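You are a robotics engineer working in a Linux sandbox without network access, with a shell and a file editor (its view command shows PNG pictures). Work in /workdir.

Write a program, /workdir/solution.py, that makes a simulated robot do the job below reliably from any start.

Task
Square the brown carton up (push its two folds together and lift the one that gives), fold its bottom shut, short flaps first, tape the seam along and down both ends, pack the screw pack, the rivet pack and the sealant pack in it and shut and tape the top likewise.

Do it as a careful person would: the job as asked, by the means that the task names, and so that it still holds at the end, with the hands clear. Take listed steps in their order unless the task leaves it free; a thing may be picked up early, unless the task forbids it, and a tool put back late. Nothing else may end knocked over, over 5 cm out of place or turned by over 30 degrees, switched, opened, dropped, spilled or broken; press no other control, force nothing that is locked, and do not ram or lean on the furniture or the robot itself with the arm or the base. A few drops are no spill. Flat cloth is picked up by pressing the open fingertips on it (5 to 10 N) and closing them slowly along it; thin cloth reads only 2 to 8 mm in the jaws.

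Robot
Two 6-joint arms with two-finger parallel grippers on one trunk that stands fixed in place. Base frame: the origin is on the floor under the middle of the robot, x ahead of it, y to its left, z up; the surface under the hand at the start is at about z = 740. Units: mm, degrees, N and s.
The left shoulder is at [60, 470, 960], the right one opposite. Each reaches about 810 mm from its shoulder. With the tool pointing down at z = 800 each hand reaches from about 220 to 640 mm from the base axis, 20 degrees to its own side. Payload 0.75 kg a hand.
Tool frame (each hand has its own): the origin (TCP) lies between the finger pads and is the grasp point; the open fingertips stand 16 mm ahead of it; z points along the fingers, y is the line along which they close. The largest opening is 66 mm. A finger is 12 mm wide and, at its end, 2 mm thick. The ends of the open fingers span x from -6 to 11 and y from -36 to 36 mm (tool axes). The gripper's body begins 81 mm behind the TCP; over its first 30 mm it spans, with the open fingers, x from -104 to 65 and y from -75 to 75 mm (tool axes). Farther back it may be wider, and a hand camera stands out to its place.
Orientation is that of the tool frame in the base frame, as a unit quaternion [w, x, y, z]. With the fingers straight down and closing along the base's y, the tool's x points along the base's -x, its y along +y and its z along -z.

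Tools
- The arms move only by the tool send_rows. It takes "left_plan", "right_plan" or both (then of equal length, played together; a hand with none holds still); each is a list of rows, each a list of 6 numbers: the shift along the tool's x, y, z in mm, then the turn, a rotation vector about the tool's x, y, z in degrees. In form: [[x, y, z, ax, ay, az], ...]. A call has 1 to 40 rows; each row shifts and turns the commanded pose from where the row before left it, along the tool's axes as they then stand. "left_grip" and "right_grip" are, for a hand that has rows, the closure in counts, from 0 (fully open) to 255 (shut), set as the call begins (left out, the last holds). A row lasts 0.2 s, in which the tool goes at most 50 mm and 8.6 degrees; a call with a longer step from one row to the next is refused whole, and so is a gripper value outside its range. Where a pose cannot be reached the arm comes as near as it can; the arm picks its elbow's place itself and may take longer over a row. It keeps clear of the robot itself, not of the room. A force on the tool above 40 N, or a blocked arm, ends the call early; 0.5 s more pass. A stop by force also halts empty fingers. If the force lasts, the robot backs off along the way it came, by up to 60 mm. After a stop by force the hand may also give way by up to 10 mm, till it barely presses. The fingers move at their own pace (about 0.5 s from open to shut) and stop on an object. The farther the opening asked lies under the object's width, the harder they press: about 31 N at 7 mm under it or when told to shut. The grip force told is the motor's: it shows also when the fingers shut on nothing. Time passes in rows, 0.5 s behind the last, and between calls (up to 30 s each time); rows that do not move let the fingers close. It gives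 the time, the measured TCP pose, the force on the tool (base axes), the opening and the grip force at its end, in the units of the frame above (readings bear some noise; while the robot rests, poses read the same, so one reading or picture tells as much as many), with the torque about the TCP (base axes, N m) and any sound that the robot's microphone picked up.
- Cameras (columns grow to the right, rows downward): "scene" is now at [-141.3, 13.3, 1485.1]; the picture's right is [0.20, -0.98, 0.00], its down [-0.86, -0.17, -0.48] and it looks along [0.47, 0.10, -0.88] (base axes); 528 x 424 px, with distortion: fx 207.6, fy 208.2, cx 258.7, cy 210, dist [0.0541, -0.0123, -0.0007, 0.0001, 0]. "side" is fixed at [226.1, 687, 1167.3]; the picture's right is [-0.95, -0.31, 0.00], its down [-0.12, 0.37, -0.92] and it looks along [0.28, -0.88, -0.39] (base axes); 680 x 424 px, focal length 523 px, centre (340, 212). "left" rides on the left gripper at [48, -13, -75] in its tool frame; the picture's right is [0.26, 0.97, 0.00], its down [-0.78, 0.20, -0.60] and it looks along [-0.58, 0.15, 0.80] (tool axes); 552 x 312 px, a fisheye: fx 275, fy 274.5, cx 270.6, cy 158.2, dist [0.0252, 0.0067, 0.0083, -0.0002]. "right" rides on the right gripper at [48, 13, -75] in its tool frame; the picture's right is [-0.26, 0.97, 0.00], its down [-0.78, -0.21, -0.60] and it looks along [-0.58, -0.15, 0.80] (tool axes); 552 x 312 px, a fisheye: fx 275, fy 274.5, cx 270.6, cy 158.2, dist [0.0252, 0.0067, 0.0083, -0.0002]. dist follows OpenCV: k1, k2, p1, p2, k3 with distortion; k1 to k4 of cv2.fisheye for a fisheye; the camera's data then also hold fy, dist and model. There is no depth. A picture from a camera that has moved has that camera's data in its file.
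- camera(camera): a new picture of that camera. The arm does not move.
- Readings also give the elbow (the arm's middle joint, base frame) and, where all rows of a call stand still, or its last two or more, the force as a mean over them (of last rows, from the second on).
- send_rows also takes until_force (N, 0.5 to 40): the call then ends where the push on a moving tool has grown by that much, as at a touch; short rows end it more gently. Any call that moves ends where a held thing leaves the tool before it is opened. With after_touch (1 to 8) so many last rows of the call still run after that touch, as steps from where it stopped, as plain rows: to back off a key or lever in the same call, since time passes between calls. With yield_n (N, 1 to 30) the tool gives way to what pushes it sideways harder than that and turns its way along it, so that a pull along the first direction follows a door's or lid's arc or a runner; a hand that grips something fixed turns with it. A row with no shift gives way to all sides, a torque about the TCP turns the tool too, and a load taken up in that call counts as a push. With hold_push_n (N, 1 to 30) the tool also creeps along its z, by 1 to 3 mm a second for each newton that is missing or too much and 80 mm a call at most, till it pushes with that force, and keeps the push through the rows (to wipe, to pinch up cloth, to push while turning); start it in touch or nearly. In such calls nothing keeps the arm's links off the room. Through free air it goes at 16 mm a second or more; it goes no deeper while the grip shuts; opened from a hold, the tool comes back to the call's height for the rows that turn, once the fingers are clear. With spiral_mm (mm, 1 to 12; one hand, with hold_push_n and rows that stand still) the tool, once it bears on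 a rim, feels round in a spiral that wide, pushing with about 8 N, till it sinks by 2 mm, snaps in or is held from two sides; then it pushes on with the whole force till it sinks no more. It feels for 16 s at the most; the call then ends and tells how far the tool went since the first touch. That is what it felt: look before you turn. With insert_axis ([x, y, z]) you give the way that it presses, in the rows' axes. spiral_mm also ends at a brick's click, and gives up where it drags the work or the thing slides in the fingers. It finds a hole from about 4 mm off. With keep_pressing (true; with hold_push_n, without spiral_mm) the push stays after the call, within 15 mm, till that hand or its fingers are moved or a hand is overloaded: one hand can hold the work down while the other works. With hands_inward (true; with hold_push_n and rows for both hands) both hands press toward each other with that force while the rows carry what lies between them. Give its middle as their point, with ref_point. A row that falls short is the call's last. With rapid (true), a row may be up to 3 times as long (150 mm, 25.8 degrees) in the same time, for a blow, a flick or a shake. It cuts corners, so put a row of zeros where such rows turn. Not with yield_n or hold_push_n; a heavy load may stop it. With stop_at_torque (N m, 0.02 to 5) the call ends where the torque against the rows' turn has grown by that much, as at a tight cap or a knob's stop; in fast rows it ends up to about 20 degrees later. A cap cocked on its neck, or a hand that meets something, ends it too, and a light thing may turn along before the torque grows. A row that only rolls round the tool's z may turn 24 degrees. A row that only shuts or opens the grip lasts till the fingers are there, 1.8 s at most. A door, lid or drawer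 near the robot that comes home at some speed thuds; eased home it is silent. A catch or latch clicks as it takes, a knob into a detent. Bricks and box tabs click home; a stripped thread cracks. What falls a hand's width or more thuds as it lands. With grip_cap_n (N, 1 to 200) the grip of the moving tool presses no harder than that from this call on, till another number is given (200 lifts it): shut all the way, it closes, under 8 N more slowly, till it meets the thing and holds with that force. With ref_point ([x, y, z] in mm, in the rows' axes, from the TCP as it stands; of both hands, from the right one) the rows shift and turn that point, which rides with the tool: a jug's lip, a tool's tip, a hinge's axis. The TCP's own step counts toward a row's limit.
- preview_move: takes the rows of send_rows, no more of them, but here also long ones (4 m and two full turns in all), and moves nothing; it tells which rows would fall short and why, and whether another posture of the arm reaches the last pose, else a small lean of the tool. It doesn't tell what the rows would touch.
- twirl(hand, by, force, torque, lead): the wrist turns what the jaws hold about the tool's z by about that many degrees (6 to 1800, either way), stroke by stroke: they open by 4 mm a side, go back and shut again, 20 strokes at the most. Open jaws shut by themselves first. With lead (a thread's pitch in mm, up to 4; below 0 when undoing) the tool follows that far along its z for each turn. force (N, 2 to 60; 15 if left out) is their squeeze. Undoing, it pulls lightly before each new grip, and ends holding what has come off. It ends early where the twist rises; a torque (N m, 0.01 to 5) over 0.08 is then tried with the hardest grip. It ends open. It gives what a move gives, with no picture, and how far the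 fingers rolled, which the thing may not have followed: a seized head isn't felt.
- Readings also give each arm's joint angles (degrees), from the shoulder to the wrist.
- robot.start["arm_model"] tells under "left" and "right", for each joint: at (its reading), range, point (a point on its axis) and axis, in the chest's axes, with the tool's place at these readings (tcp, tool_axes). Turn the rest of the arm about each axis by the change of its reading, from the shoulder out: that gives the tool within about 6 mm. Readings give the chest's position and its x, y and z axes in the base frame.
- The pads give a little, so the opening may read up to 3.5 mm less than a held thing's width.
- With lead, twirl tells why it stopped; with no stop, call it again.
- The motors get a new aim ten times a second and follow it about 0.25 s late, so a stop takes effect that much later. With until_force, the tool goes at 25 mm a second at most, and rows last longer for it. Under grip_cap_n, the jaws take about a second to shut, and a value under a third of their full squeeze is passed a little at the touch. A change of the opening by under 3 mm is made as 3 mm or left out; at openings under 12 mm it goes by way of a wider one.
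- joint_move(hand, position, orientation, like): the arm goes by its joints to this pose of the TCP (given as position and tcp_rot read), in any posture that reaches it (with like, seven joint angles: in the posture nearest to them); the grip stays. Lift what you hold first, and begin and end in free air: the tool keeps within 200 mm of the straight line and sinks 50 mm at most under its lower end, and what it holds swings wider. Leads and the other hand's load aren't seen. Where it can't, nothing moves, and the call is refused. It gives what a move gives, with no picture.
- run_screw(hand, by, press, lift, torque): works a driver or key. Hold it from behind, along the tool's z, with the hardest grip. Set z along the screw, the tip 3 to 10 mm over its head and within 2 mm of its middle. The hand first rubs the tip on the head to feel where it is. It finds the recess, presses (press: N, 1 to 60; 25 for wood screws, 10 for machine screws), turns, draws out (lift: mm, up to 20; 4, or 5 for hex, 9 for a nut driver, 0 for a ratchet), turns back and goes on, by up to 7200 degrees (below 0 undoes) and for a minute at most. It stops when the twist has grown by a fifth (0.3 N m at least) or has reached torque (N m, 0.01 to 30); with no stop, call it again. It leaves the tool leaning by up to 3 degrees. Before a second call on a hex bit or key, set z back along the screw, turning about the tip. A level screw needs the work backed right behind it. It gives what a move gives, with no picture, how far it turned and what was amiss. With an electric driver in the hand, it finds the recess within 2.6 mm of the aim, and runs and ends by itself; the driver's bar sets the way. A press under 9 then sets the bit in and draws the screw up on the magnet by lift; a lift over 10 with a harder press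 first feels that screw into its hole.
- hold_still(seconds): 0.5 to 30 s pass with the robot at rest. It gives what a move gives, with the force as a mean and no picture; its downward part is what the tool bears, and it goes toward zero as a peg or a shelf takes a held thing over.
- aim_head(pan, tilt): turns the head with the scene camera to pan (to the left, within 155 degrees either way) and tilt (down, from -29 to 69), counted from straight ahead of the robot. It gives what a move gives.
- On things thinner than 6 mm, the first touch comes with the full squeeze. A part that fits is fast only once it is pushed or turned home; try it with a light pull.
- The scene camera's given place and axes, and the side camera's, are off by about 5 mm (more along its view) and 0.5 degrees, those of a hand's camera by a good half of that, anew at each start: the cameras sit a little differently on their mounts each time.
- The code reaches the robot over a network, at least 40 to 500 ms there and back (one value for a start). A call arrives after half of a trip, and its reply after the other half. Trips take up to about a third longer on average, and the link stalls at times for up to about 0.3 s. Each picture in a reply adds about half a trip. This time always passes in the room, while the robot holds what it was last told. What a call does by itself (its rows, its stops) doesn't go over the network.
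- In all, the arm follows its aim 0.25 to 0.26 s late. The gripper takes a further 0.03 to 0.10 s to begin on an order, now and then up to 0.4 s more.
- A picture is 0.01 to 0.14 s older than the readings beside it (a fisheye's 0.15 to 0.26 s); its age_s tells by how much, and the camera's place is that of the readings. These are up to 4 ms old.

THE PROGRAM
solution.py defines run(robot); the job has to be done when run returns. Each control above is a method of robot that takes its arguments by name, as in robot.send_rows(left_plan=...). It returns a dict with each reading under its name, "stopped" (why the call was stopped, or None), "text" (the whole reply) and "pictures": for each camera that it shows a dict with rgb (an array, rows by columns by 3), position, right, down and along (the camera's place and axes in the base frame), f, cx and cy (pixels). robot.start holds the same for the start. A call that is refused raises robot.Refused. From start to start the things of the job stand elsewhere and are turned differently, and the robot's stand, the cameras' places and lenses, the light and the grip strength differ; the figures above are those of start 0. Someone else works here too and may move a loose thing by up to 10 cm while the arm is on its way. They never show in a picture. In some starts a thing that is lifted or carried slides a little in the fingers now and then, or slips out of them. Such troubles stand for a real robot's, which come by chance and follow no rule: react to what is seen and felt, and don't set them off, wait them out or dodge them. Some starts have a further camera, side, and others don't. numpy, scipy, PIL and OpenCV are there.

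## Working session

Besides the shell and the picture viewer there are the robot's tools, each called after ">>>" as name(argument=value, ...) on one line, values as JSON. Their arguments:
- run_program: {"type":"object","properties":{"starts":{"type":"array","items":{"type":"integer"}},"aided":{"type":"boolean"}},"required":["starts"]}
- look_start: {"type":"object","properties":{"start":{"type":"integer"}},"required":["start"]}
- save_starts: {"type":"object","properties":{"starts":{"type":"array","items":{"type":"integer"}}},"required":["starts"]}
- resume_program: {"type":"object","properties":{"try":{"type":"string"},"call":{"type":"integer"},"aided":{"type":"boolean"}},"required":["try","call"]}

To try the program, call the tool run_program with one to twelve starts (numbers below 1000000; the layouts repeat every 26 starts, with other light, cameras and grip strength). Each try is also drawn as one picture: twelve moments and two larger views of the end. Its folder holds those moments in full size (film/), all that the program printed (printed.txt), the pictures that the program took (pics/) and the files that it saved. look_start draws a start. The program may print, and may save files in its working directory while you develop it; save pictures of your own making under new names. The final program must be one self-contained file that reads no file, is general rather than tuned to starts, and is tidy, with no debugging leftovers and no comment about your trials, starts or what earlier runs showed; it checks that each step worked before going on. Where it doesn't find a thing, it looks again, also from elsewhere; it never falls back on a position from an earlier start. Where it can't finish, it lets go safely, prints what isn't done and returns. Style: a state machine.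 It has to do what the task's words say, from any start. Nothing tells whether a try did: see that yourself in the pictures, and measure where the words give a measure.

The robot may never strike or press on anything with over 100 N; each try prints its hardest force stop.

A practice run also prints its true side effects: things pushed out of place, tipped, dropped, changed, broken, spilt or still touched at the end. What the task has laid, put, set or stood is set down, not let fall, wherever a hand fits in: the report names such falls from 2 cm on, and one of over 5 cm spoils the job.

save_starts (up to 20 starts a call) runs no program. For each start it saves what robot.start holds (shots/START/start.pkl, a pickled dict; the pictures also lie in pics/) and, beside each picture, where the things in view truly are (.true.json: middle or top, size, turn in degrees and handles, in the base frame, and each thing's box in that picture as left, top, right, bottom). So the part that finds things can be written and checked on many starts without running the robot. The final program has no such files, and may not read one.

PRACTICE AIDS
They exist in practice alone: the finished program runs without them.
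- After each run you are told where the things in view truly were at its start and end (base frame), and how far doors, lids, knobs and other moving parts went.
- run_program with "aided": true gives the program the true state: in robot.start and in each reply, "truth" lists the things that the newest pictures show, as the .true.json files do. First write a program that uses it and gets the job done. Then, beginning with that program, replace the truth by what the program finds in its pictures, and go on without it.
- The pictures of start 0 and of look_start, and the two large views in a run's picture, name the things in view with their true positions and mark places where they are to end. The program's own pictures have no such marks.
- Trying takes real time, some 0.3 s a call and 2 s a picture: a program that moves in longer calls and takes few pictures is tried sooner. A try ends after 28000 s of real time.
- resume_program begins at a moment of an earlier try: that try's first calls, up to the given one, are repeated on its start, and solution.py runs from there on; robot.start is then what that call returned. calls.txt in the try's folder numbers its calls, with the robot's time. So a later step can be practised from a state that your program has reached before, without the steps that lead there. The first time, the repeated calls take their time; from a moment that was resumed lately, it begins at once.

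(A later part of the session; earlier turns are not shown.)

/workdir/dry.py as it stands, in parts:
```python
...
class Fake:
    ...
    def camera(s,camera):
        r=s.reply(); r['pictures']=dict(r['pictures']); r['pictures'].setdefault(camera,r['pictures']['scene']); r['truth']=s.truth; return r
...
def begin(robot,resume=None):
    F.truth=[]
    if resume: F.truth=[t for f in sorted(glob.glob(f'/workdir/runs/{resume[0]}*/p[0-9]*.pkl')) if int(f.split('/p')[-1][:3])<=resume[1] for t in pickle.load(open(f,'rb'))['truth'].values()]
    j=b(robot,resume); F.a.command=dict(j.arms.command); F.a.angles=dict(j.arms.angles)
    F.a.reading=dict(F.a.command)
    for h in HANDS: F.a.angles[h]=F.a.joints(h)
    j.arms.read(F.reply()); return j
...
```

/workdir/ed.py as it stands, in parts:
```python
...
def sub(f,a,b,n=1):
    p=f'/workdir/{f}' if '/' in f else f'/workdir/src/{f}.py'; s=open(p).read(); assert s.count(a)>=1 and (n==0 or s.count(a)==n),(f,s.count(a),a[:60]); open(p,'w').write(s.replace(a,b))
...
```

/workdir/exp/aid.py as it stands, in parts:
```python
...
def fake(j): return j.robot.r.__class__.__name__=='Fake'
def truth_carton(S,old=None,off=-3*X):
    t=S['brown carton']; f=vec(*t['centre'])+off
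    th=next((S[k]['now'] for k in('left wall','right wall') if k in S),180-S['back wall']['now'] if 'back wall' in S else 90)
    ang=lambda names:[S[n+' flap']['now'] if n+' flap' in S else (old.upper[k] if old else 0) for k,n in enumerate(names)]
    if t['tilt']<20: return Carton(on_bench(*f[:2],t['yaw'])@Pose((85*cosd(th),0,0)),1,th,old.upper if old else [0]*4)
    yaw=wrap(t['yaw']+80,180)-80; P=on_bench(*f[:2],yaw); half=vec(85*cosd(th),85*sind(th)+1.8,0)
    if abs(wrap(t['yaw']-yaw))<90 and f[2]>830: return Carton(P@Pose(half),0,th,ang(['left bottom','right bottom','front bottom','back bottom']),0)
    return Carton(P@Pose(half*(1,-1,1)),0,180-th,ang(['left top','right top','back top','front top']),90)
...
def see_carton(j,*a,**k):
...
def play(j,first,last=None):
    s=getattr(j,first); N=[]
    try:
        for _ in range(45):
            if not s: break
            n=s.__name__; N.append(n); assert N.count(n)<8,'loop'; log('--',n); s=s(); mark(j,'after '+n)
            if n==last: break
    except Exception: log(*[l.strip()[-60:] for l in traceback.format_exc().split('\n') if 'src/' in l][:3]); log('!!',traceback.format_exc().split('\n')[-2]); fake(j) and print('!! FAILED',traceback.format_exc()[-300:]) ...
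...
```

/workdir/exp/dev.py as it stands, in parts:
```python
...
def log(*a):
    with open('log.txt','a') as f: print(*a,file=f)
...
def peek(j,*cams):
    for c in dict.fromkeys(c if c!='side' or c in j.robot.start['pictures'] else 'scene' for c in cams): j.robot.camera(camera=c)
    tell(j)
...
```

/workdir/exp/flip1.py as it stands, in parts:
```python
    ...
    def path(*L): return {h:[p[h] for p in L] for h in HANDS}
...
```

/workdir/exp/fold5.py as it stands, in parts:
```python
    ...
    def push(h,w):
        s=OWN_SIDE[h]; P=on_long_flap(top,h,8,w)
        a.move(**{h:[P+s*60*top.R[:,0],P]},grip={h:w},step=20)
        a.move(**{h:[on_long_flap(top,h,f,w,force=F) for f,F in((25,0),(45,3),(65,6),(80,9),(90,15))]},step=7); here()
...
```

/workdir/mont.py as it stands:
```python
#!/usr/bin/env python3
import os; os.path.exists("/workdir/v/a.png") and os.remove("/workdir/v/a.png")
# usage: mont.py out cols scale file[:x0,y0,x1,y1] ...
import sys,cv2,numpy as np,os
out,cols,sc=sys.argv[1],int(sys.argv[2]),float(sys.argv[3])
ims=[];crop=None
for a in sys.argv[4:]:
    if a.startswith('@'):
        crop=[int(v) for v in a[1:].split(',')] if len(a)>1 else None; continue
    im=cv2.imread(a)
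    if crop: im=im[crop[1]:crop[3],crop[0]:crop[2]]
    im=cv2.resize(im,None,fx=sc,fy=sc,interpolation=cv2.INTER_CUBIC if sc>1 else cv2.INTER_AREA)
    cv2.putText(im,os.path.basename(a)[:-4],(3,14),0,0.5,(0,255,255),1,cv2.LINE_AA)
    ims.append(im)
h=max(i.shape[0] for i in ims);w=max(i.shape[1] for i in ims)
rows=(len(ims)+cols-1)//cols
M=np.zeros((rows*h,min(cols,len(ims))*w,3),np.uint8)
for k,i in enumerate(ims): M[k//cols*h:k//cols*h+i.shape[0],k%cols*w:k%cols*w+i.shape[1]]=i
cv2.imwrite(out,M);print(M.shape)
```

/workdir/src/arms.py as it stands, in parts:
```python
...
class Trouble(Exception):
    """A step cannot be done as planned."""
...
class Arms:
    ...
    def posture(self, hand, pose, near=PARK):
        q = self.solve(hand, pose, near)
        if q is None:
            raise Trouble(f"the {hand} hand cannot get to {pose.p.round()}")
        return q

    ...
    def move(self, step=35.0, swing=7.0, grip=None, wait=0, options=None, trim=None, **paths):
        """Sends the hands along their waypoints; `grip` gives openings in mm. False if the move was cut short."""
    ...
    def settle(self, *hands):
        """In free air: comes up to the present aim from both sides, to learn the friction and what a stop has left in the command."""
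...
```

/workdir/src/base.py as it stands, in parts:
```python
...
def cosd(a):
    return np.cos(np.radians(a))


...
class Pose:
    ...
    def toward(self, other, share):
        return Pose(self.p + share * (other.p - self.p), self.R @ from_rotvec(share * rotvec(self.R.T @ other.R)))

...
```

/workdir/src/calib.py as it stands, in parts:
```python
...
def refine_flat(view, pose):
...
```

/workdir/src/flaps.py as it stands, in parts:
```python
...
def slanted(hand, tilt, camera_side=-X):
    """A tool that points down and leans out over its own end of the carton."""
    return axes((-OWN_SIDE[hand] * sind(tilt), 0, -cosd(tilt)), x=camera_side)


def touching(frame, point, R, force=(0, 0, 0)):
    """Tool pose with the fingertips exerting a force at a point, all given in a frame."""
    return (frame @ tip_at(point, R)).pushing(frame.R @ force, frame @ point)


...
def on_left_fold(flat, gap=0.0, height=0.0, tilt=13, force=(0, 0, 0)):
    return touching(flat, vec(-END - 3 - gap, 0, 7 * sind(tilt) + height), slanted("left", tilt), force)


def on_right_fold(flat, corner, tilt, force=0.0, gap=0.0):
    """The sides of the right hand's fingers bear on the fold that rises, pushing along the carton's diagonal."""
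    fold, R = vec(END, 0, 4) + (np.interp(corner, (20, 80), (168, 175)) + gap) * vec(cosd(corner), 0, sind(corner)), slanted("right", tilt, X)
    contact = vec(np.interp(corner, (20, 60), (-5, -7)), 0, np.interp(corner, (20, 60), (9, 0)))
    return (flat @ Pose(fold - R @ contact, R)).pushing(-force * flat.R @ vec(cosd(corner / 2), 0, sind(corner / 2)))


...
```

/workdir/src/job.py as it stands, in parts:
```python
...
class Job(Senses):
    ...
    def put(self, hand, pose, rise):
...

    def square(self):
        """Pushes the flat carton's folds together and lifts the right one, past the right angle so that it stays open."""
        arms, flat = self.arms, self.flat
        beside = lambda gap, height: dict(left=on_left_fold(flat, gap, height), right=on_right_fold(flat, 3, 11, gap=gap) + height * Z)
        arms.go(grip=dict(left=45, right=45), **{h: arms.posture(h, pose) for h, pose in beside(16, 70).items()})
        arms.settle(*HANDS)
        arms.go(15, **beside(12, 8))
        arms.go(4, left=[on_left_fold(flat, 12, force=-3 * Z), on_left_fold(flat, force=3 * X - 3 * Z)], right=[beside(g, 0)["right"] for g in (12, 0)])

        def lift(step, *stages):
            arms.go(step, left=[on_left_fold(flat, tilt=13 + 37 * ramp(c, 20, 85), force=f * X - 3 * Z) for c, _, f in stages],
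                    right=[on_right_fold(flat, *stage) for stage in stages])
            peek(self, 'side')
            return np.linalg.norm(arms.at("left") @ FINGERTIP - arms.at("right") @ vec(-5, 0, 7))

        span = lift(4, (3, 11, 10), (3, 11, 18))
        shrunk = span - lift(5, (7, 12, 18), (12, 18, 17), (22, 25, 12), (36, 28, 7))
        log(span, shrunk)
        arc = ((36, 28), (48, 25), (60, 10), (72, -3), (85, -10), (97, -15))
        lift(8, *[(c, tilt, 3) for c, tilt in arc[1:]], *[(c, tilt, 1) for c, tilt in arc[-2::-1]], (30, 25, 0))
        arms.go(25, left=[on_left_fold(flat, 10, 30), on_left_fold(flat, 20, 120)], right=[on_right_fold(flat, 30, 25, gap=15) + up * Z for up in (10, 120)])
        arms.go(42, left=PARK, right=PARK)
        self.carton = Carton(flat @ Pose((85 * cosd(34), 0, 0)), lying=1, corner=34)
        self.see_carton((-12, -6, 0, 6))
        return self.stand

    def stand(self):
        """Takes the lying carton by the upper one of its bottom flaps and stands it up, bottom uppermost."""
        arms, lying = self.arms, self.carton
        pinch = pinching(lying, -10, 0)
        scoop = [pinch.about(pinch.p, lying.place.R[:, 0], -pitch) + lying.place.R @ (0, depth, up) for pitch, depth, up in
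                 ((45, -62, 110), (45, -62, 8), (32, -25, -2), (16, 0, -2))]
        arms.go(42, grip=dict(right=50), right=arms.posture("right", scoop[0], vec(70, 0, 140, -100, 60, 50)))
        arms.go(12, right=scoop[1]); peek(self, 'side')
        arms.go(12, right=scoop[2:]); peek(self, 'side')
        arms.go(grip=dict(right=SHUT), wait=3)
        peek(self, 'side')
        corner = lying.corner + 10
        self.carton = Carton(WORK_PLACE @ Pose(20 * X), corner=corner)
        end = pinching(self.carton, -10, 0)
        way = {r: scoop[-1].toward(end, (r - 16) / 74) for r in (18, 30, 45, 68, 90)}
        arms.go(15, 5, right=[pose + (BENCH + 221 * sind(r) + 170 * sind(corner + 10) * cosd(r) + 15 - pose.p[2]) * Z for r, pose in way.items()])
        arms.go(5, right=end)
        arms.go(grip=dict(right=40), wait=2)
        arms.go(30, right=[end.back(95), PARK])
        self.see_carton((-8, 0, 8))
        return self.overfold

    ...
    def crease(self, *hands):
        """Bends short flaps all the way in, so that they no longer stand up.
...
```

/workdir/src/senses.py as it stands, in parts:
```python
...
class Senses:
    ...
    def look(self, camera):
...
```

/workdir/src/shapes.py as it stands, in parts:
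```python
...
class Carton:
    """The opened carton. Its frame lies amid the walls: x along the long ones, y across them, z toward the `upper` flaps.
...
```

```bash
cd /workdir && cp -r src src_bak10 && cat > exp/sq_test.py <<'E'
from aid import *
def left_pose(flat,kind,lt,gap=0.0,height=0.0,force=(0,0,0)):
    if kind=='side': return on_left_fold(flat,gap,height,lt,force)
    return touching(flat,vec(-END-1-gap,0,1.5+height),slanted('left',lt,kind*Y),force)
def test(j,configs,forces=(7,10,13,17)):
    arms, flat0 = j.arms, j.flat; j.robot.quiet=True; flat=flat0; last=None
    cam='side' if 'side' in j.robot.start['pictures'] or SIDE_CAM else 'scene'
    for kind,lt,rt in configs:
        beside = lambda gap, height: dict(left=left_pose(flat,kind,lt,gap,height), right=on_right_fold(flat, 3, rt, gap=gap) + height * Z)
        if kind!=last:
            if last: arms.go(**{h:arms.aim(h)+70*Z for h in HANDS})
            arms.go(grip=dict(left=45 if kind=='side' else 0, right=45), **{h: arms.posture(h, pose) for h, pose in beside(16, 70).items()})
            arms.settle(*HANDS); last=kind
        if not fake(j): flat=refine_flat(j.look('scene'),flat)
        arms.go(15, **beside(12, 8))
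        flat=flat.toward(flat0,min(1,3/(1e-3+np.linalg.norm(flat.p-flat0.p))))
        arms.go(4, left=[left_pose(flat,kind,lt,12,force=-6*Z), left_pose(flat,kind,lt,force=-6*Z)], right=[beside(g, 0)["right"] for g in (12, 0)])
        def lift(step,*stages): arms.go(step, left=[left_pose(flat,kind,lt,force=f * X - 6 * Z) for c, f in stages], right=[on_right_fold(flat, c,rt,f) for c,f in stages])
        o=f'{kind} {lt} {rt} @{flat.p[1]:.0f}:'
        for f in forces:
            lift(3,(3,f/2),(3,f),(3,f),(8,f),(13,f))
            j.robot.camera(camera=cam); S=j.robot.seen; c=truth_carton(S).corner if 'brown carton' in S else -1; t=S.get('brown carton',{}).get('tilt')
            o+=f' F{f}: c{c:.0f} t{t} {arms.force["left"][1]:.0f}/{-arms.force["right"][1]:.0f} z{(arms.at("left")@FINGERTIP)[2]-740:.0f};'
            lift(4,(13,5),(3,3),(3,0))
            if 5<c<80: break
        log(o); arms.go(15, **beside(12, 8))
SIDE_CAM=True
E
cat > solution.py <<'E'
import sys; sys.path.insert(0,'/workdir/exp')
from sq_test import *
def run(robot):
    test(begin(robot,('070_start31',124)),[(1,45,11),(1,45,7),(1,45,14),(1,35,11),(1,45,3),('side',13,11),('side',15,9),('side',22,11)])
E
timeout 200 ./dry.py -v | head -8
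```

```text
t7 l [397 44 830] [ 42 33 102 -102 -28 -16] |J5|>1 r [ 504 -404 837] [ 2 28 95 17 57 -109] |J5|>57
t9 l [404 35 774] [ 42 42 100 -87 -27 -33] |J5|>27 r [ 503 -401 774] [ 3 35 97 18 49 -111] |J5|>49
t11 !! left table 74 lowest 742
t11 l [403 28 755] [ 43 45 97 -88 -26 -31] |J5|>26 r [ 501 -389 765] [ 4 36 97 19 47 -110] |J5|>47
t14 l [396 16 762] [ 45 44 96 -87 -26 -32] |J5|>26 r [ 497 -365 800] [ 7 32 97 19 51 -108] |J5|>47
t17 !! left table 72 lowest 742
t17 l [403 28 755] [ 43 45 97 -88 -26 -31] |J5|>26 r [ 501 -391 765] [ 4 36 97 19 47 -110] |J5|>47
t21 !! left table 69 lowest 744Exception ignored on flushing sys.stdout:
BrokenPipeError: [Errno 32] Broken pipe
```

```bash
cd /workdir && sed -i 's/(1,45/(-1,45/g; s/(1,35/(-1,35/' solution.py && timeout 200 ./dry.py -v 2>&1 | grep -v '!!' | head -4
```

```text
t5 l [414 49 828] [ 41 33 101 77 25 -16] |J5|>25 r [ 504 -404 837] [ 2 28 95 17 57 -109] |J5|>57
t6 l [419 41 771] [ 42 42 99 92 24 -32] |J5|>24 r [ 503 -401 774] [ 3 35 97 18 49 -111] |J5|>49
t8 l [417 34 752] [ 43 45 96 90 23 -30] |J5|>23 r [ 501 -389 765] [ 4 36 97 19 47 -110] |J5|>47
t12 l [410 22 759] [ 44 45 96 91 23 -30] |J5|>23 r [ 497 -365 800] [ 7 32 97 19 51 -108] |J5|>47
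```

>>> resume_program(try="070_start31", call=124, aided=true)

```text
start 31: the program crashed; ended at 467 s after 100 calls; force stops 0; side effects: parcel back is still touched; parcel screws is still touched; parcel rivets is still touched; parcel sealant is still touched; picture: runs/082_start31/film.png
truly, at the start (base frame, mm): brown carton middle [507.0, -209.0, 742.0], turned -95.0 degrees; screw pack middle [311.0, 74.0, 760.0], turned 59.0 degrees; brown carton inside top [462.0, -205.0, 828.0], turned -95.0 degrees; rivet pack middle [382.0, 189.0, 758.0], turned -88.0 degrees; sealant pack middle [483.0, 64.0, 757.0], turned -86.0 degrees; brown carton left bottom flap middle [420.0, -166.0, 749.0], turned to 0.0 degrees (shut 90.0, open 0.0); brown carton front bottom flap middle [413.0, -201.0, 742.0], turned to 0.0 degrees (shut 90.0, open 0.0); brown carton left wall middle [510.0, -174.0, 749.0], turned to 2.0 degrees (shut 90.0, open 0.0); brown carton back bottom flap middle [399.0, -370.0, 752.0], turned to 0.0 degrees (shut 90.0, open 0.0); brown carton back wall middle [493.0, -378.0, 752.0], turned to 178.0 degrees (shut 90.0, open 0.0); brown carton right bottom flap middle [400.0, -406.0, 745.0], turned to -0.0 degrees (shut 90.0, open 0.0); brown carton left top flap middle [599.0, -181.0, 749.0], turned to 0.0 degrees (shut 90.0, open 0.0); brown carton front top flap middle [600.0, -216.0, 742.0], turned to 0.0 degrees (shut 90.0, open 0.0); brown carton back top flap middle [586.0, -386.0, 752.0], turned to 0.0 degrees (shut 90.0, open 0.0); carton leaflet middle [744.0, -62.0, 873.0], turned -72.0 degrees; red tape gun middle [459.0, -568.0, 769.0], turned 3.0 degrees
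truly, at the end (base frame, mm): brown carton middle [448.0, -211.0, 744.0], turned -75.0 degrees; screw pack middle [77.0, -90.0, 853.0], turned 89.0 degrees; brown carton inside top [405.0, -224.0, 830.0], turned -75.0 degrees; rivet pack middle [81.0, 1.0, 851.0], turned -90.0 degrees; sealant pack middle [83.0, 90.0, 850.0], turned -90.0 degrees; brown carton right wall middle [499.0, -410.0, 743.0], turned to 2.0 degrees (shut 90.0, open 0.0); red tape gun middle [460.0, -573.0, 769.0], turned 1.0 degrees; brown carton back wall middle [491.0, -376.0, 751.0], turned to 178.0 degrees (shut 90.0, open 0.0); brown carton right bottom flap middle [412.0, -432.0, 743.0], turned to 0.1 degrees (shut 90.0, open 0.0); brown carton right top flap middle [586.0, -387.0, 744.0], turned to 0.3 degrees (shut 90.0, open 0.0); brown carton left wall middle [439.0, -177.0, 751.0], turned to 2.0 degrees (shut 90.0, open 0.0); brown carton back bottom flap middle [400.0, -399.0, 751.0], turned to 0.2 degrees (shut 90.0, open 0.0); brown carton back top flap middle [581.0, -352.0, 751.0], turned to 0.1 degrees (shut 90.0, open 0.0); brown carton left top flap middle [526.0, -155.0, 751.0], turned to -0.1 degrees (shut 90.0, open 0.0); brown carton left bottom flap middle [352.0, -200.0, 751.0], turned to 0.2 degrees (shut 90.0, open 0.0); brown carton front top flap middle [538.0, -188.0, 744.0], turned to 0.5 degrees (shut 90.0, open 0.0)
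truly, parts that move: brown carton left bottom flap turns from 90 (shut) to 0 (open) degrees: 0 at the start, 0 to 0.2 on the way, 0.2 at the end; brown carton front bottom flap turns from 90 (shut) to 0 (open) degrees: 0 at the start, 0 to 0.2 on the way, 0.1 at the end; brown carton left wall turns from 90 (shut) to 0 (open) degrees: 2 at the start, 2 to 10.2 on the way, 2 at the end; brown carton back bottom flap turns from 90 (shut) to 0 (open) degrees: 0 at the start, 0 to 0.2 on the way, 0.2 at the end; brown carton back wall turns from 90 (shut) to 0 (open) degrees: 178 at the start, 169.8 to 178 on the way, 178 at the end; brown carton right bottom flap turns from 90 (shut) to 0 (open) degrees: -0 at the start, -0 to 0.1 on the way, 0.1 at the end; brown carton left top flap turns from 90 (shut) to 0 (open) degrees: 0 at the start, -0.2 to 0 on the way, -0.1 at the end; brown carton front top flap turns from 90 (shut) to 0 (open) degrees: 0 at the start, 0 to 0.6 on the way, 0.5 at the end
Traceback (most recent call last):
  File "solution.py", line 4, in run
    test(begin(robot,('070_start31',124)),[(-1,45,11),(-1,45,7),(-1,45,14),(-1,35,11),(-1,45,3),('side',13,11),('side',15,9),('side',22,11)])
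    ~~~~^^^^^^^^^^^^^^^^^^^^^^^^^^^^^^^^^^^^^^^^^^^^^^^^^^^^^^^^^^^^^^^^^^^^^^^^^^^^^^^^^^^^^^^^^^^^^^^^^^^^^^^^^^^^^^^^^^^^^^^^^^^^^^^^^^^^^
  File "/workdir/exp/sq_test.py", line 15, in test
    arms.go(15, **beside(12, 8))
    ~~~~~~~^^^^^^^^^^^^^^^^^^^^^
  File "/workdir/src/arms.py", line 142, in go
    done = self.move(*limits, **more)
  File "/workdir/exp/dev.py", line 28, in _logged
    P=a.robot; P.ex=[]; ok=_move(a,*p,**k); o=f"#{P.n} t{P.clock:.0f}"
                           ~~~~~^^^^^^^^^^
  File "/workdir/src/arms.py", line 115, in move
    lines, ends = self.plan({h: p if isinstance(p, list) else [p] for h, p in paths.items()}, step, swing, trim or {})
                  ~~~~~~~~~^^^^^^^^^^^^^^^^^^^^^^^^^^^^^^^^^^^^^^^^^^^^^^^^^^^^^^^^^^^^^^^^^^^^^^^^^^^^^^^^^^^^^^^^^^^
  File "/workdir/src/arms.py", line 103, in plan
    for h, rows in self.leg(now, goals, step, swing).items():
                   ~~~~~~~~^^^^^^^^^^^^^^^^^^^^^^^^^
  File "/workdir/src/arms.py", line 85, in leg
    raise Trouble(f"the {h} hand cannot get to {goal.p.round()}")
dev.Trouble: the left hand cannot get to [407. -75. 766.]
```

```bash
cd /workdir && cat runs/082*/log.txt | cut -c1-200; ls runs/082*/p*side.png | head -8
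```

```text
-1 45 11 @-99: F7: c2 t3 10/6 z1; F10: c2 t3 12/10 z1; F13: c2 t3 14/12 z1; F17: c2 t3 18/16 z1;
-1 45 7 @-97: F7: c2 t3 11/6 z1; F10: c2 t2 3/-0 z1; F13: c2 t2 3/-0 z1; F17: c2 t2 4/1 z3;
-1 45 14 @-131: F7: c2 t3 9/6 z1; F10: c2 t4 10/10 z1; F13: c2 t3 12/12 z1; F17: c10 t0 16/15 z1;
-1 35 11 @-125: F7: c2 t3 9/5 z1; F10: c2 t2 3/-0 z1; F13: c2 t2 1/1 z2; F17: c2 t2 2/-0 z4;
-1 45 3 @-156: F7: c2 t0 5/1 z2; F10: c2 t2 4/0 z2; F13: c2 t2 3/-0 z2; F17: c2 t2 2/-1 z3;
side 13 11 @-180: F7: c2 t0 6/1 z1; F10: c2 t2 -7/1 z1; F13: c2 t2 11/1 z6; F17: c2 t1 10/-0 z8;
runs/082_start31/p130_side.png
runs/082_start31/p133_side.png
runs/082_start31/p136_side.png
runs/082_start31/p139_side.png
runs/082_start31/p146_side.png
runs/082_start31/p149_side.png
runs/082_start31/p152_side.png
runs/082_start31/p155_side.png
```

```bash
cd /workdir && grep -h -i "block" runs/*/log.txt | cut -c1-330 | tail -8; grep -l hands_inward runs/*/calls.txt | head
```

```text
#50 t94 R[448 -358 913] e[24 41 61] a8 F[-2 -1 0] w44.8 stopped in row 9 (right hand): the arm was blocked (hand on something outside)
#141 t210 R[509 -215 950] e[46 -59 31] a7 F[0 -2 6] w37.2 stopped in row 2 (right hand): the arm was blocked
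#335 t532 L[387 51 986] e[0 0 0] a0 F[2 -1 0] w66 heard: rip stopped in row 18 (left hand): the arm was blocked (hand on the other arm)
#42 t86 L[434 0 758] e[0 0 0] a0 F[-2 3 3] w45 R[437 -412 888] e[0 0 0] a0 F[0 -1 2] w45 stopped in row 20 (right hand): the arm was blocked (hand on something outside)
#137 t268 L[333 -163 994] e[0 0 0] a0 F[5 -11 5] w2 R[484 -123 956] e[0 0 0] a0 F[-2 -2 -1] w2 stopped in row 27 (left hand): the arm was blocked (arm near the other arm)
#182 t355 L[359 -76 955] e[0 0 0] a0 F[2 2 3] w15 R[527 -264 943] e[0 0 0] a0 F[-6 -4 3] w30 stopped in row 20 (right hand): the arm was blocked
#132 t266 L[405 34 758] e[0 0 0] a0 F[-2 3 3] w45 R[494 -360 900] e[0 0 0] a0 F[3 1 1] w44 stopped in row 13 (right hand): the arm was blocked (hand on something outside)
#138 t279 L[408 24 758] e[0 0 0] a0 F[0 0 0] w45 R[487 -389 763] e[0 0 0] a0 F[-1 0 0] w44 stopped in row 11 (right hand): the arm was blocked (hand on something outside)
```

```bash
cd /workdir && for r in 050 051 052; do echo $r; grep -v "^#\|truth@\|^==" runs/$r*/log.txt | cut -c1-200 | head -24; done
```

```text
050
-- square
recent call last):
  File "/workdir/exp/aid.py", line 24, in play
    n=s.__name__; log('--',n); s=s(); mark(j,'after '+n)
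                                 ~^^
  File "/workdir/src/job.py", line 21, in square
    arms.go(6, left=[on_left_fold(flat, 2, tilt=19 + min(c, 60) / 3, force=f * X - 3 * Z) for c, _, f in part],
    ~~~~~~~^^^^^^^^^^^^^^^^^^^^^^^^^^^^^^^^^^^^^^^^^^^^^^^^^^^^^^^^^^^^^^^^^^^^^^^^^^^^^^^^^^^^^^^^^^^^^^^^^^^^
          right=[on_right_fold(flat, *step) for step in part])
          ^^^^^^^^^^^^^^^^^^^^^^^^^^^^^^^^^^^^^^^^^^^^^^^^^^^^
  File "/workdir/src/arms.py", line 134, in go
    raise Trouble("an arm was stopped on its way")
dev.Trouble: an arm was stopped on its way

051
>> 23 10 2 12
>> 23 10 2 20
>> 23 24 2 20
>> 10 10 2 20
>> 32 10 2 20
>> 23 30 5 12
>> 23 0 2 12
>> 16 10 2 12
052
>> 19 10 16 [-8 22 3] [2 -15 -3]
   rest 2.0
>> 13 10 12 [-8 22 5] [2 -13 -2]
   rest 2.0
>> 19 0 26 [0 0 -1] [0 0 -2]
   rest 2.0
```

```bash
cd /workdir && cd runs/082_start31 && ../../mont.py /workdir/v/a.png 2 2.2 @220,170,520,370 p139_side.png p149_side.png
```

```text
(440, 1320, 3)
```

View /workdir/v/a.png

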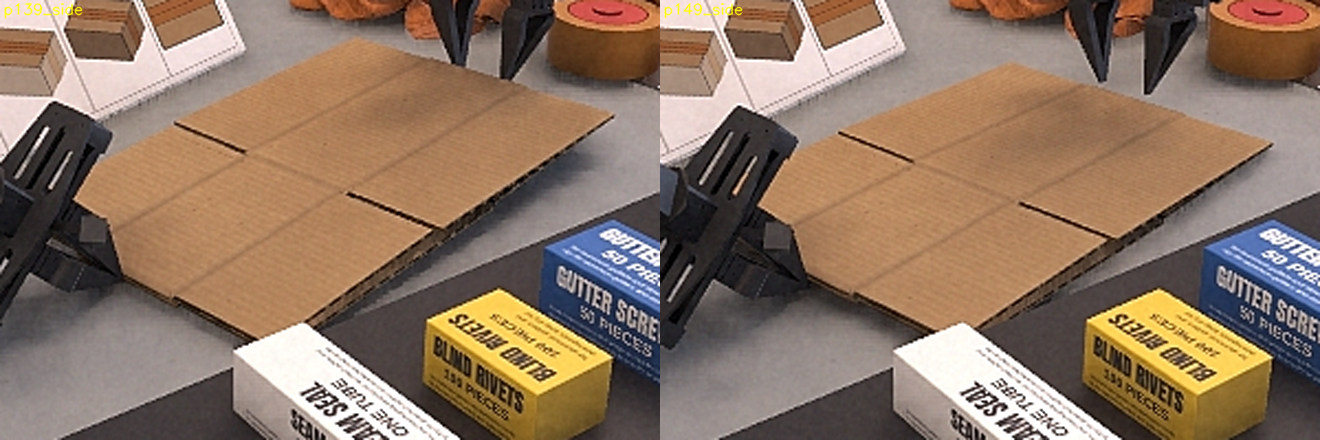

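```bash
cd /workdir && cat > exp/sq_test.py <<'E'
from aid import *
def left_pose(flat,kind,lt,gap=0.0,height=0.0,force=(0,0,0)):
    if kind=='side': return on_left_fold(flat,gap,height,lt,force)
    return touching(flat,vec(-END-1-gap-kind/3,0,1.5+kind/3+height),slanted('left',lt,-Y),force)
def test(j,configs,forces=(7,11,16)):
    arms, flat0 = j.arms, j.flat; j.robot.quiet=True; flat=flat0; last=None
    cam='side' if 'side' in j.robot.start['pictures'] or SIDE_CAM else 'scene'
    def state():
        j.robot.camera(camera=cam); S=j.robot.seen; c=truth_carton(S).corner if 'brown carton' in S else -1; t=S.get('brown carton',{}).get('tilt')
        return c,f'c{c:.0f} t{t} {arms.force["left"][1]:.0f}/{-arms.force["right"][1]:.0f} z{(arms.at("left")@FINGERTIP)[2]-740:.0f};'
    for kind,lt,rt,*mode in configs:
        beside = lambda gap, height: dict(left=left_pose(flat,kind,lt,gap,height), right=on_right_fold(flat, 3, rt, gap=gap) + height * Z)
        if kind!=last or arms.unsettled:
            if last is not None: arms.go(**{h:arms.aim(h)+70*Z for h in HANDS})
            arms.go(grip=dict(left=45 if kind=='side' else kind, right=45), **{h: arms.posture(h, pose) for h, pose in beside(16, 70).items()})
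            arms.settle(*HANDS); last=kind
        if not fake(j): flat=refine_flat(j.look('scene'),flat)
        arms.go(15, **beside(12, 8))
        flat=flat.toward(flat0,min(1,3/(1e-3+np.linalg.norm(flat.p-flat0.p))))
        arms.go(4, left=[left_pose(flat,kind,lt,12,force=-6*Z), left_pose(flat,kind,lt,force=-6*Z)], right=[beside(g, 0)["right"] for g in (12, 0)])
        def lift(step,*stages): arms.go(step, left=[left_pose(flat,kind,lt,force=f * X - 6 * Z) for c, f in stages], right=[on_right_fold(flat, c,rt,f) for c,f in stages])
        o=f'{kind} {lt} {rt} {mode} w{arms.width["left"]:.1f} @{flat.p[1]:.0f}:'
        lift(3,(3,3),(3,7),(8,7),(12,7))
        for f in forces:
            lift(3,(12,f),(12,f),(12,f))
            if 'sweep' in mode:
                T=[(lt+k*1.0-5,rt+5*(-1)**k) for k in range(11)]+[(lt,rt)]
                arms.go(3,1.5,left=[left_pose(flat,kind,a,force=f*X-6*Z) for a,b in T],right=[on_right_fold(flat,12,b,f) for a,b in T])
            c,s=state(); o+=f' F{f}: '+s
            if 5<c<80 or -arms.force['right'][1]<f/3: break
        else:
            if 'inward' in mode:
                for f in (20,25,30):
                    ok=arms.move(wait=10,options=dict(hands_inward=True,hold_push_n=f),grip=dict(left=45,right=45)); c,s=state(); o+=f' I{f}{ok}: '+s
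                    if c>5 or not ok: break
                log(o); return
        lift(4,(12,5),(3,3),(3,0))
        log(o); arms.go(15, **beside(12, 8))
SIDE_CAM=True
E
cat > solution.py <<'E'
import sys; sys.path.insert(0,'/workdir/exp')
from sq_test import *
def run(robot):
    test(begin(robot,('070_start31',124)),[(3.5,45,11),(3.5,45,14),(3.5,35,11),(6,35,11),(6,45,11),('side',15,12,'sweep'),('side',8,11,'inward')])
E
timeout 200 ./dry.py 2>&1 | grep -v '!!' | head -4
```

```text
dry ok, time 105
```

>>> resume_program(try="070_start31", call=124, aided=true)

```text
start 31: the program crashed; ended at 419 s after 84 calls; force stops 1, the hardest at 40 N; side effects: parcel screws is still touched; parcel rivets is still touched; parcel sealant is still touched; picture: runs/083_start31/film.png
truly, at the start (base frame, mm): brown carton middle [507.0, -209.0, 742.0], turned -95.0 degrees; screw pack middle [311.0, 74.0, 760.0], turned 59.0 degrees; brown carton inside top [462.0, -205.0, 828.0], turned -95.0 degrees; rivet pack middle [382.0, 189.0, 758.0], turned -88.0 degrees; sealant pack middle [483.0, 64.0, 757.0], turned -86.0 degrees; brown carton left bottom flap middle [420.0, -166.0, 749.0], turned to 0.0 degrees (shut 90.0, open 0.0); brown carton front bottom flap middle [413.0, -201.0, 742.0], turned to 0.0 degrees (shut 90.0, open 0.0); brown carton left wall middle [510.0, -174.0, 749.0], turned to 2.0 degrees (shut 90.0, open 0.0); brown carton back bottom flap middle [399.0, -370.0, 752.0], turned to 0.0 degrees (shut 90.0, open 0.0); brown carton back wall middle [493.0, -378.0, 752.0], turned to 178.0 degrees (shut 90.0, open 0.0); brown carton right bottom flap middle [400.0, -406.0, 745.0], turned to -0.0 degrees (shut 90.0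, open 0.0); brown carton left top flap middle [599.0, -181.0, 749.0], turned to 0.0 degrees (shut 90.0, open 0.0); brown carton front top flap middle [600.0, -216.0, 742.0], turned to 0.0 degrees (shut 90.0, open 0.0); brown carton back top flap middle [586.0, -386.0, 752.0], turned to 0.0 degrees (shut 90.0, open 0.0); carton leaflet middle [744.0, -62.0, 873.0], turned -72.0 degrees; red tape gun middle [459.0, -568.0, 769.0], turned 3.0 degrees
truly, at the end (base frame, mm): brown carton middle [434.0, -92.0, 742.0], turned -79.0 degrees; screw pack middle [76.0, -90.0, 853.0], turned 89.0 degrees; brown carton inside top [391.0, -100.0, 828.0], turned -79.0 degrees; rivet pack middle [81.0, 1.0, 851.0], turned -90.0 degrees; sealant pack middle [83.0, 90.0, 850.0], turned -90.0 degrees; brown carton right wall middle [474.0, -293.0, 745.0], turned to 2.0 degrees (shut 90.0, open 0.0); brown carton left wall middle [428.0, -57.0, 749.0], turned to 2.0 degrees (shut 90.0, open 0.0); brown carton back wall middle [467.0, -258.0, 752.0], turned to 178.0 degrees (shut 90.0, open 0.0); brown carton right top flap middle [562.0, -276.0, 745.0], turned to 0.2 degrees (shut 90.0, open 0.0); brown carton right bottom flap middle [386.0, -310.0, 745.0], turned to 0.2 degrees (shut 90.0, open 0.0); brown carton left bottom flap middle [339.0, -75.0, 749.0], turned to 0.0 degrees (shut 90.0, open 0.0); brown carton left top flap middle [516.0, -40.0, 749.0], turned to 0.0 degrees (shut 90.0, open 0.0); brown carton back top flap middle [559.0, -240.0, 752.0], turned to 0.0 degrees (shut 90.0, open 0.0); brown carton back bottom flap middle [375.0, -277.0, 752.0], turned to 0.0 degrees (shut 90.0, open 0.0); brown carton front bottom flap middle [342.0, -110.0, 742.0], turned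 to 0.2 degrees (shut 90.0, open 0.0); brown carton front top flap middle [527.0, -74.0, 742.0], turned to 0.3 degrees (shut 90.0, open 0.0)
truly, parts that move: brown carton left bottom flap turns from 90 (shut) to 0 (open) degrees: 0 at the start, 0 to 0 on the way, 0 at the end; brown carton front bottom flap turns from 90 (shut) to 0 (open) degrees: 0 at the start, 0 to 0.3 on the way, 0.2 at the end; brown carton left wall turns from 90 (shut) to 0 (open) degrees: 2 at the start, 2 to 9.8 on the way, 2 at the end; brown carton back bottom flap turns from 90 (shut) to 0 (open) degrees: 0 at the start, 0 to 0 on the way, 0 at the end; brown carton back wall turns from 90 (shut) to 0 (open) degrees: 178 at the start, 170.2 to 178 on the way, 178 at the end; brown carton right bottom flap turns from 90 (shut) to 0 (open) degrees: -0 at the start, -0 to 0.2 on the way, 0.2 at the end; brown carton left top flap turns from 90 (shut) to 0 (open) degrees: 0 at the start, 0 to 0 on the way, 0 at the end; brown carton front top flap turns from 90 (shut) to 0 (open) degrees: 0 at the start, 0 to 0.3 on the way, 0.3 at the end
Traceback (most recent call last):
  File "solution.py", line 4, in run
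    test(begin(robot,('070_start31',124)),[(3.5,45,11),(3.5,45,14),(3.5,35,11),(6,35,11),(6,45,11),('side',15,12,'sweep'),('side',8,11,'inward')])
    ~~~~^^^^^^^^^^^^^^^^^^^^^^^^^^^^^^^^^^^^^^^^^^^^^^^^^^^^^^^^^^^^^^^^^^^^^^^^^^^^^^^^^^^^^^^^^^^^^^^^^^^^^^^^^^^^^^^^^^^^^^^^^^^^^^^^^^^^^^^^^^
  File "/workdir/exp/sq_test.py", line 20, in test
    arms.go(4, left=[left_pose(flat,kind,lt,12,force=-6*Z), left_pose(flat,kind,lt,force=-6*Z)], right=[beside(g, 0)["right"] for g in (12, 0)])
    ~~~~~~~^^^^^^^^^^^^^^^^^^^^^^^^^^^^^^^^^^^^^^^^^^^^^^^^^^^^^^^^^^^^^^^^^^^^^^^^^^^^^^^^^^^^^^^^^^^^^^^^^^^^^^^^^^^^^^^^^^^^^^^^^^^^^^^^^^^^^
  File "/workdir/src/arms.py", line 146, in go
    raise Trouble("an arm was stopped on its way")
dev.Trouble: an arm was stopped on its way
```

```bash
cd /workdir && cat runs/083*/log.txt | cut -c1-250
```

```text
3.5 45 11 [] w2.7 @-99: F7: c2 t3 16/5 z2; F11: c3 t3 18/10 z2; F16: c10 t0 20/14 z2;
3.5 45 14 [] w2.4 @-95: F7: c2 t3 14/7 z2; F11: c3 t2 16/11 z2; F16: c9 t0 20/15 z2;
3.5 35 11 [] w3.3 @-92: F7: c2 t3 11/6 z2; F11: c9 t0 10/9 z2;
6 35 11 [] w6.0 @-92: F7: c2 t3 16/6 z2; F11: c2 t3 18/9 z2; F16: c9 t0 16/14 z2;
6 45 11 [] w5.1 @-89: F7: c2 t3 11/7 z3; F11: c2 t3 16/9 z4; F16: c2 t3 20/15 z4;
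side 15 12 ['sweep'] w44.4 @-88: F7: c2 t3 15/6 z2; F11: c2 t3 17/11 z2; F16: c9 t0 23/16 z2;
#208 t419 L[403 41 757] e[0 0 0] a0 F[0 0 4] w45 R[488 -386 761] e[0 0 0] a0 F[-1 0 0] w44 stopped in row 7 (left hand): passed its limit at 40 N 
```

```bash
cd /workdir && cat ed.py && python3 - <<'E'
from ed import *
put('src/flaps.py','on_left_fold','''def on_left_fold(flat, gap=0.0, height=0.0, tilt=36, force=(0, 0, 0)):
    """One of the left hand's fingertips rests on the bench; the other, a board's thickness above, meets the fold at its crease."""
    return touching(flat, vec(-END - 2 - gap, 0, 2.7 + height), slanted("left", tilt, -Y), force)
''')
put('src/job.py','square','''    def square(self):
        """Pushes the flat carton's folds together and lifts the right one, past the right angle so that it stays open."""
        arms, flat = self.arms, self.flat

        def beside(gap, height):
            return dict(left=on_left_fold(flat, gap, height), right=on_right_fold(flat, 3, 11, gap=gap) + height * Z)

        def lift(step, *stages):
            """Each stage gives the carton's corner, both hands' tilts and the push. Tells how far apart the folds then are."""
            arms.go(step, step / 2, left=[on_left_fold(flat, tilt=tilt, force=push * X - 6 * Z) for _, tilt, _, push in stages],
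                    right=[on_right_fold(flat, corner, tilt, push) for corner, _, tilt, push in stages])
            peek(self, 'side')
            return np.linalg.norm(arms.at("left") @ FINGERTIP - arms.at("right") @ vec(-5, 0, 7))

        arms.go(grip=dict(left=BOARD, right=45), **{h: arms.posture(h, pose) for h, pose in beside(16, 70).items()})
        arms.settle(*HANDS)
        arms.go(15, **beside(12, 8))
        arms.go(4, left=on_left_fold(flat, 12, force=-4 * Z), right=beside(12, 0)["right"])
        span = lift(4, (3, 36, 11, 0), (3, 36, 11, 8), (12, 36, 11, 8), *[(12, 30 + 2 * k, 12 + 4 * (-1) ** k, 18) for k in range(7)])
        shrunk = span - lift(5, (16, 40, 20, 17), (24, 40, 25, 12), (36, 40, 28, 7))
        log(span, shrunk)
        if not 7 < shrunk < 30:
            lift(8, (20, 36, 22, 6), (3, 36, 11, 4), (3, 36, 11, 0))
            raise Trouble("the carton has not opened")
        arc = ((36, 40, 28), (48, 43, 25), (60, 46, 10), (72, 48, -3), (85, 49, -10), (97, 49, -15))
        lift(8, *[(*stage, 3) for stage in arc[1:]], *[(*stage, 1) for stage in arc[-2::-1]], (30, 40, 25, 0))
        arms.go(25, left=[on_left_fold(flat, 10, 30, 40), on_left_fold(flat, 20, 120)], right=[on_right_fold(flat, 30, 25, gap=15) + up * Z for up in (10, 120)])
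        arms.go(42, left=PARK, right=PARK)
        self.carton = Carton(flat @ Pose((85 * cosd(34), 0, 0)), lying=1, corner=34)
        self.see_carton((-12, -6, 0, 6, 12))
        return self.stand
''')
sub('src/job.py','''        self.see_carton((-8, 0, 8))
        return self.overfold''','''        self.see_carton((-8, 0, 8, 16, 24))
        return self.overfold''')
E
cat > solution.py <<'E'
import sys; sys.path.insert(0,'/workdir/exp')
from aid import *
def run(robot):
    j=begin(robot,('070_start31',124)); play(j,'square')
E
timeout 300 ./dry.py -v 2>&1 | head -22 | cut -c1-150
```

```text
# small helpers for editing the sources
import re
def sub(f,a,b,n=1):
    p=f'/workdir/{f}' if '/' in f else f'/workdir/src/{f}.py'; s=open(p).read(); assert s.count(a)>=1 and (n==0 or s.count(a)==n),(f,s.count(a),a[:60]); open(p,'w').write(s.replace(a,b))
def put(f,name,text):
    "replaces a function or method (with what follows it up to the next def on its level) by text"
    p=f'/workdir/src/{f}.py'; s=open(p).read(); m=re.search(rf'^( *)def {name}\(',s,re.M); ind=len(m.group(1))
    e=re.compile(rf'\n+(?= {{0,{ind}}}\S)|\n*\Z').search(s,m.end())
    open(p,'w').write(s[:m.start()]+text.strip('\n')+s[e.start():] if text.strip() else s[:m.start()].rstrip('\n')+s[e.start():])
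t4 l [415 29 843] [ 49 40 73 8 53 -36] |J5|>53 r [ 504 -404 837] [ 2 28 95 17 57 -109] |J5|>57
t6 l [417 24 780] [ 49 47 73 9 46 -37] |J5|>46 r [ 503 -401 774] [ 3 35 97 18 49 -111] |J5|>49
t8 l [413 10 770] [ 50 50 69 9 47 -36] |J5|>45 r [ 501 -389 765] [ 4 36 97 19 47 -110] |J5|>47
t10 l [397 -19 786] [ 53 49 68 10 46 -36] |J5|>46 r [ 488 -341 765] [ 10 36 97 21 48 -110] |J5|>47
t14 l [411 9 779] [ 49 45 80 20 34 -47] |J5|>34 r [ 498 -343 863] [ 3 28 94 36 64 -119] |J5|>48
t23 !! left table 131 lowest 743
t23 l [418 22 776] [ 45 43 91 55 22 -84] |J5|>21 r [ 485 -308 904] [ 15 22 92 15 64 -94] |J5|>63
t26 l [416 18 767] [ 49 47 76 14 39 -42] |J5|>23 r [ 500 -375 839] [ 0 30 95 32 61 -118] |J5|>61
t29 l [414 36 901] [ 49 35 71 7 60 -35] |J5|>44 r [ 503 -386 979] [ -1 19 84 29 80 -110] |J5|>63
t33 l [ 374 472 1182] [ -0 -16 85 -0 94 -1] |J5|>62 r [ 376 -469 1187] [ -2 -15 83 3 95 -4] |J5|>81
t37 r [ 320 -256 952] [ 56 -16 140 -57 36 -3] |J5|>36
t40 r [ 322 -262 845] [ 56 5 147 -97 31 46] |J5|>30
t42 r [ 392 -259 840] [ 54 30 143 -131 70 82] |J5|>35
t43 r [ 392 -259 840] [ 54 30 143 -131 70 82] |J5|>70
t49 r [ 495 -198 986] [ 31 31 59 4 88 -77] |J5|>30
t51 r [ 494 -199 965] [ 31 31 63 4 85 -77] |J5|>85
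t52 r [ 494 -199 965] [ 31 31 63 4 85 -77] |J5|>85
t56 r [ 376 -468 1182] [ -2 -15 84 4 94 -4] |J5|>89
t63 l [384 51 978] [ 32 27 102 -82 -67 49] |J5|>2 r [ 511 -265 1077] [ 15 26 53 24 98 -90] |J5|>95
t66 l [360 2 921] [ 40 36 101 -72 -63 39] |J5|>63 r [ 503 -228 969] [ 19 27 72 24 78 -92] |J5|>78
t67 r [ 503 -228 969] [ 19 27 72 24 78 -92] |J5|>78
t72 l [346 -55 929] [ 66 32 108 20 -44 -14] |J5|>44 r [465 -91 980] [ 35 34 59 23 78 -75] |J5|>78Traceback (most recent call last):
  File "<stdin>", line 2, in <module>
  File "/workdir/ed.py", line 7, in put
    p=f'/workdir/src/{f}.py'; s=open(p).read(); m=re.search(rf'^( *)def {name}\(',s,re.M); ind=len(m.group(1))
                                ~~~~^^^
FileNotFoundError: [Errno 2] No such file or directory: '/workdir/src/src/flaps.py.py'
```

```bash
cd /workdir && python3 - <<'E'
from ed import *
put('flaps','on_left_fold','''def on_left_fold(flat, gap=0.0, height=0.0, tilt=36, force=(0, 0, 0)):
    """One of the left hand's fingertips rests on the bench; the other, a board's thickness above, meets the fold at its crease."""
    return touching(flat, vec(-END - 2 - gap, 0, 2.7 + height), slanted("left", tilt, -Y), force)
''')
put('job','square','''    def square(self):
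        """Pushes the flat carton's folds together and lifts the right one, past the right angle so that it stays open."""
        arms, flat = self.arms, self.flat

        def beside(gap, height):
            return dict(left=on_left_fold(flat, gap, height), right=on_right_fold(flat, 3, 11, gap=gap) + height * Z)

        def lift(step, *stages):
            """Each stage gives the carton's corner, both hands' tilts and the push. Tells how far apart the folds then are."""
            arms.go(step, step / 2, left=[on_left_fold(flat, tilt=tilt, force=push * X - 6 * Z) for _, tilt, _, push in stages],
                    right=[on_right_fold(flat, corner, tilt, push) for corner, _, tilt, push in stages])
            peek(self, 'side')
            return np.linalg.norm(arms.at("left") @ FINGERTIP - arms.at("right") @ vec(-5, 0, 7))

        arms.go(grip=dict(left=BOARD, right=45), **{h: arms.posture(h, pose) for h, pose in beside(16, 70).items()})
        arms.settle(*HANDS)
        arms.go(15, **beside(12, 8))
        arms.go(4, left=on_left_fold(flat, 12, force=-4 * Z), right=beside(12, 0)["right"])
        span = lift(4, (3, 36, 11, 0), (3, 36, 11, 8), (12, 36, 11, 8), *[(12, 30 + 2 * k, 12 + 4 * (-1) ** k, 18) for k in range(7)])
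        shrunk = span - lift(5, (16, 40, 20, 17), (24, 40, 25, 12), (36, 40, 28, 7))
        log(span, shrunk)
        if not 7 < shrunk < 30:
            lift(8, (20, 36, 22, 6), (3, 36, 11, 4), (3, 36, 11, 0))
            raise Trouble("the carton has not opened")
        arc = ((36, 40, 28), (48, 43, 25), (60, 46, 10), (72, 48, -3), (85, 49, -10), (97, 49, -15))
        lift(8, *[(*stage, 3) for stage in arc[1:]], *[(*stage, 1) for stage in arc[-2::-1]], (30, 40, 25, 0))
        arms.go(25, left=[on_left_fold(flat, 10, 30, 40), on_left_fold(flat, 20, 120)], right=[on_right_fold(flat, 30, 25, gap=15) + up * Z for up in (10, 120)])
        arms.go(42, left=PARK, right=PARK)
        self.carton = Carton(flat @ Pose((85 * cosd(34), 0, 0)), lying=1, corner=34)
        self.see_carton((-12, -6, 0, 6, 12))
        return self.stand
''')
sub('job','''        self.see_carton((-8, 0, 8))
        return self.overfold''','''        self.see_carton((-8, 0, 8, 16, 24))
        return self.overfold''')
E
sed -i 's/if not 7 < shrunk < 30/if not -99 < shrunk < 99/' src/job.py; timeout 300 ./dry.py -v 2>&1 | head -14 | cut -c1-150; sed -i 's/if not -99 < shrunk < 99/if not 7 < shrunk < 30/' src/job.py
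```

```text
t4 l [415 45 834] [43 33 96 47 27 15] |J5|>27 r [ 504 -404 837] [ 2 28 95 17 57 -109] |J5|>57
t6 l [418 40 774] [44 41 94 59 22 2] |J5|>22 r [ 503 -401 774] [ 3 35 97 18 49 -111] |J5|>49
t7 !! left table 136 lowest 743
t7 l [416 42 759] [44 43 94 60 21 -0] |J5|>21 r [ 503 -401 766] [ 3 36 97 19 48 -111] |J5|>48
t16 !! left table 120 lowest 742
t16 l [398 9 768] [ 46 44 94 81 22 -20] |J5|>21 r [ 490 -343 794] [ 7 34 97 26 53 -114] |J5|>47
t20 l [412 24 762] [ 45 44 94 73 21 -11] |J5|>21 r [ 498 -344 863] [ 3 28 94 36 64 -119] |J5|>54
t28 !! left table 129 lowest 734
t28 l [416 36 754] [ 42 45 97 94 24 -33] |J5|>22 r [ 485 -308 904] [ 15 22 92 15 64 -94] |J5|>63
t32 !! left table 136 lowest 741
t32 l [419 31 761] [ 44 44 94 72 21 -12] |J5|>21 r [ 500 -375 839] [ 0 30 95 32 61 -118] |J5|>61
t34 l [418 46 898] [43 26 94 39 32 24] |J5|>22 r [ 503 -386 979] [ -1 19 84 29 80 -110] |J5|>63
t38 l [ 376 472 1188] [ -0 -16 84 -0 94 -2] |J5|>36 r [ 376 -469 1187] [ -2 -15 83 3 95 -4] |J5|>81
t42 r [ 320 -256 952] [ 56 -16 140 -57 36 -3] |J5|>36
```

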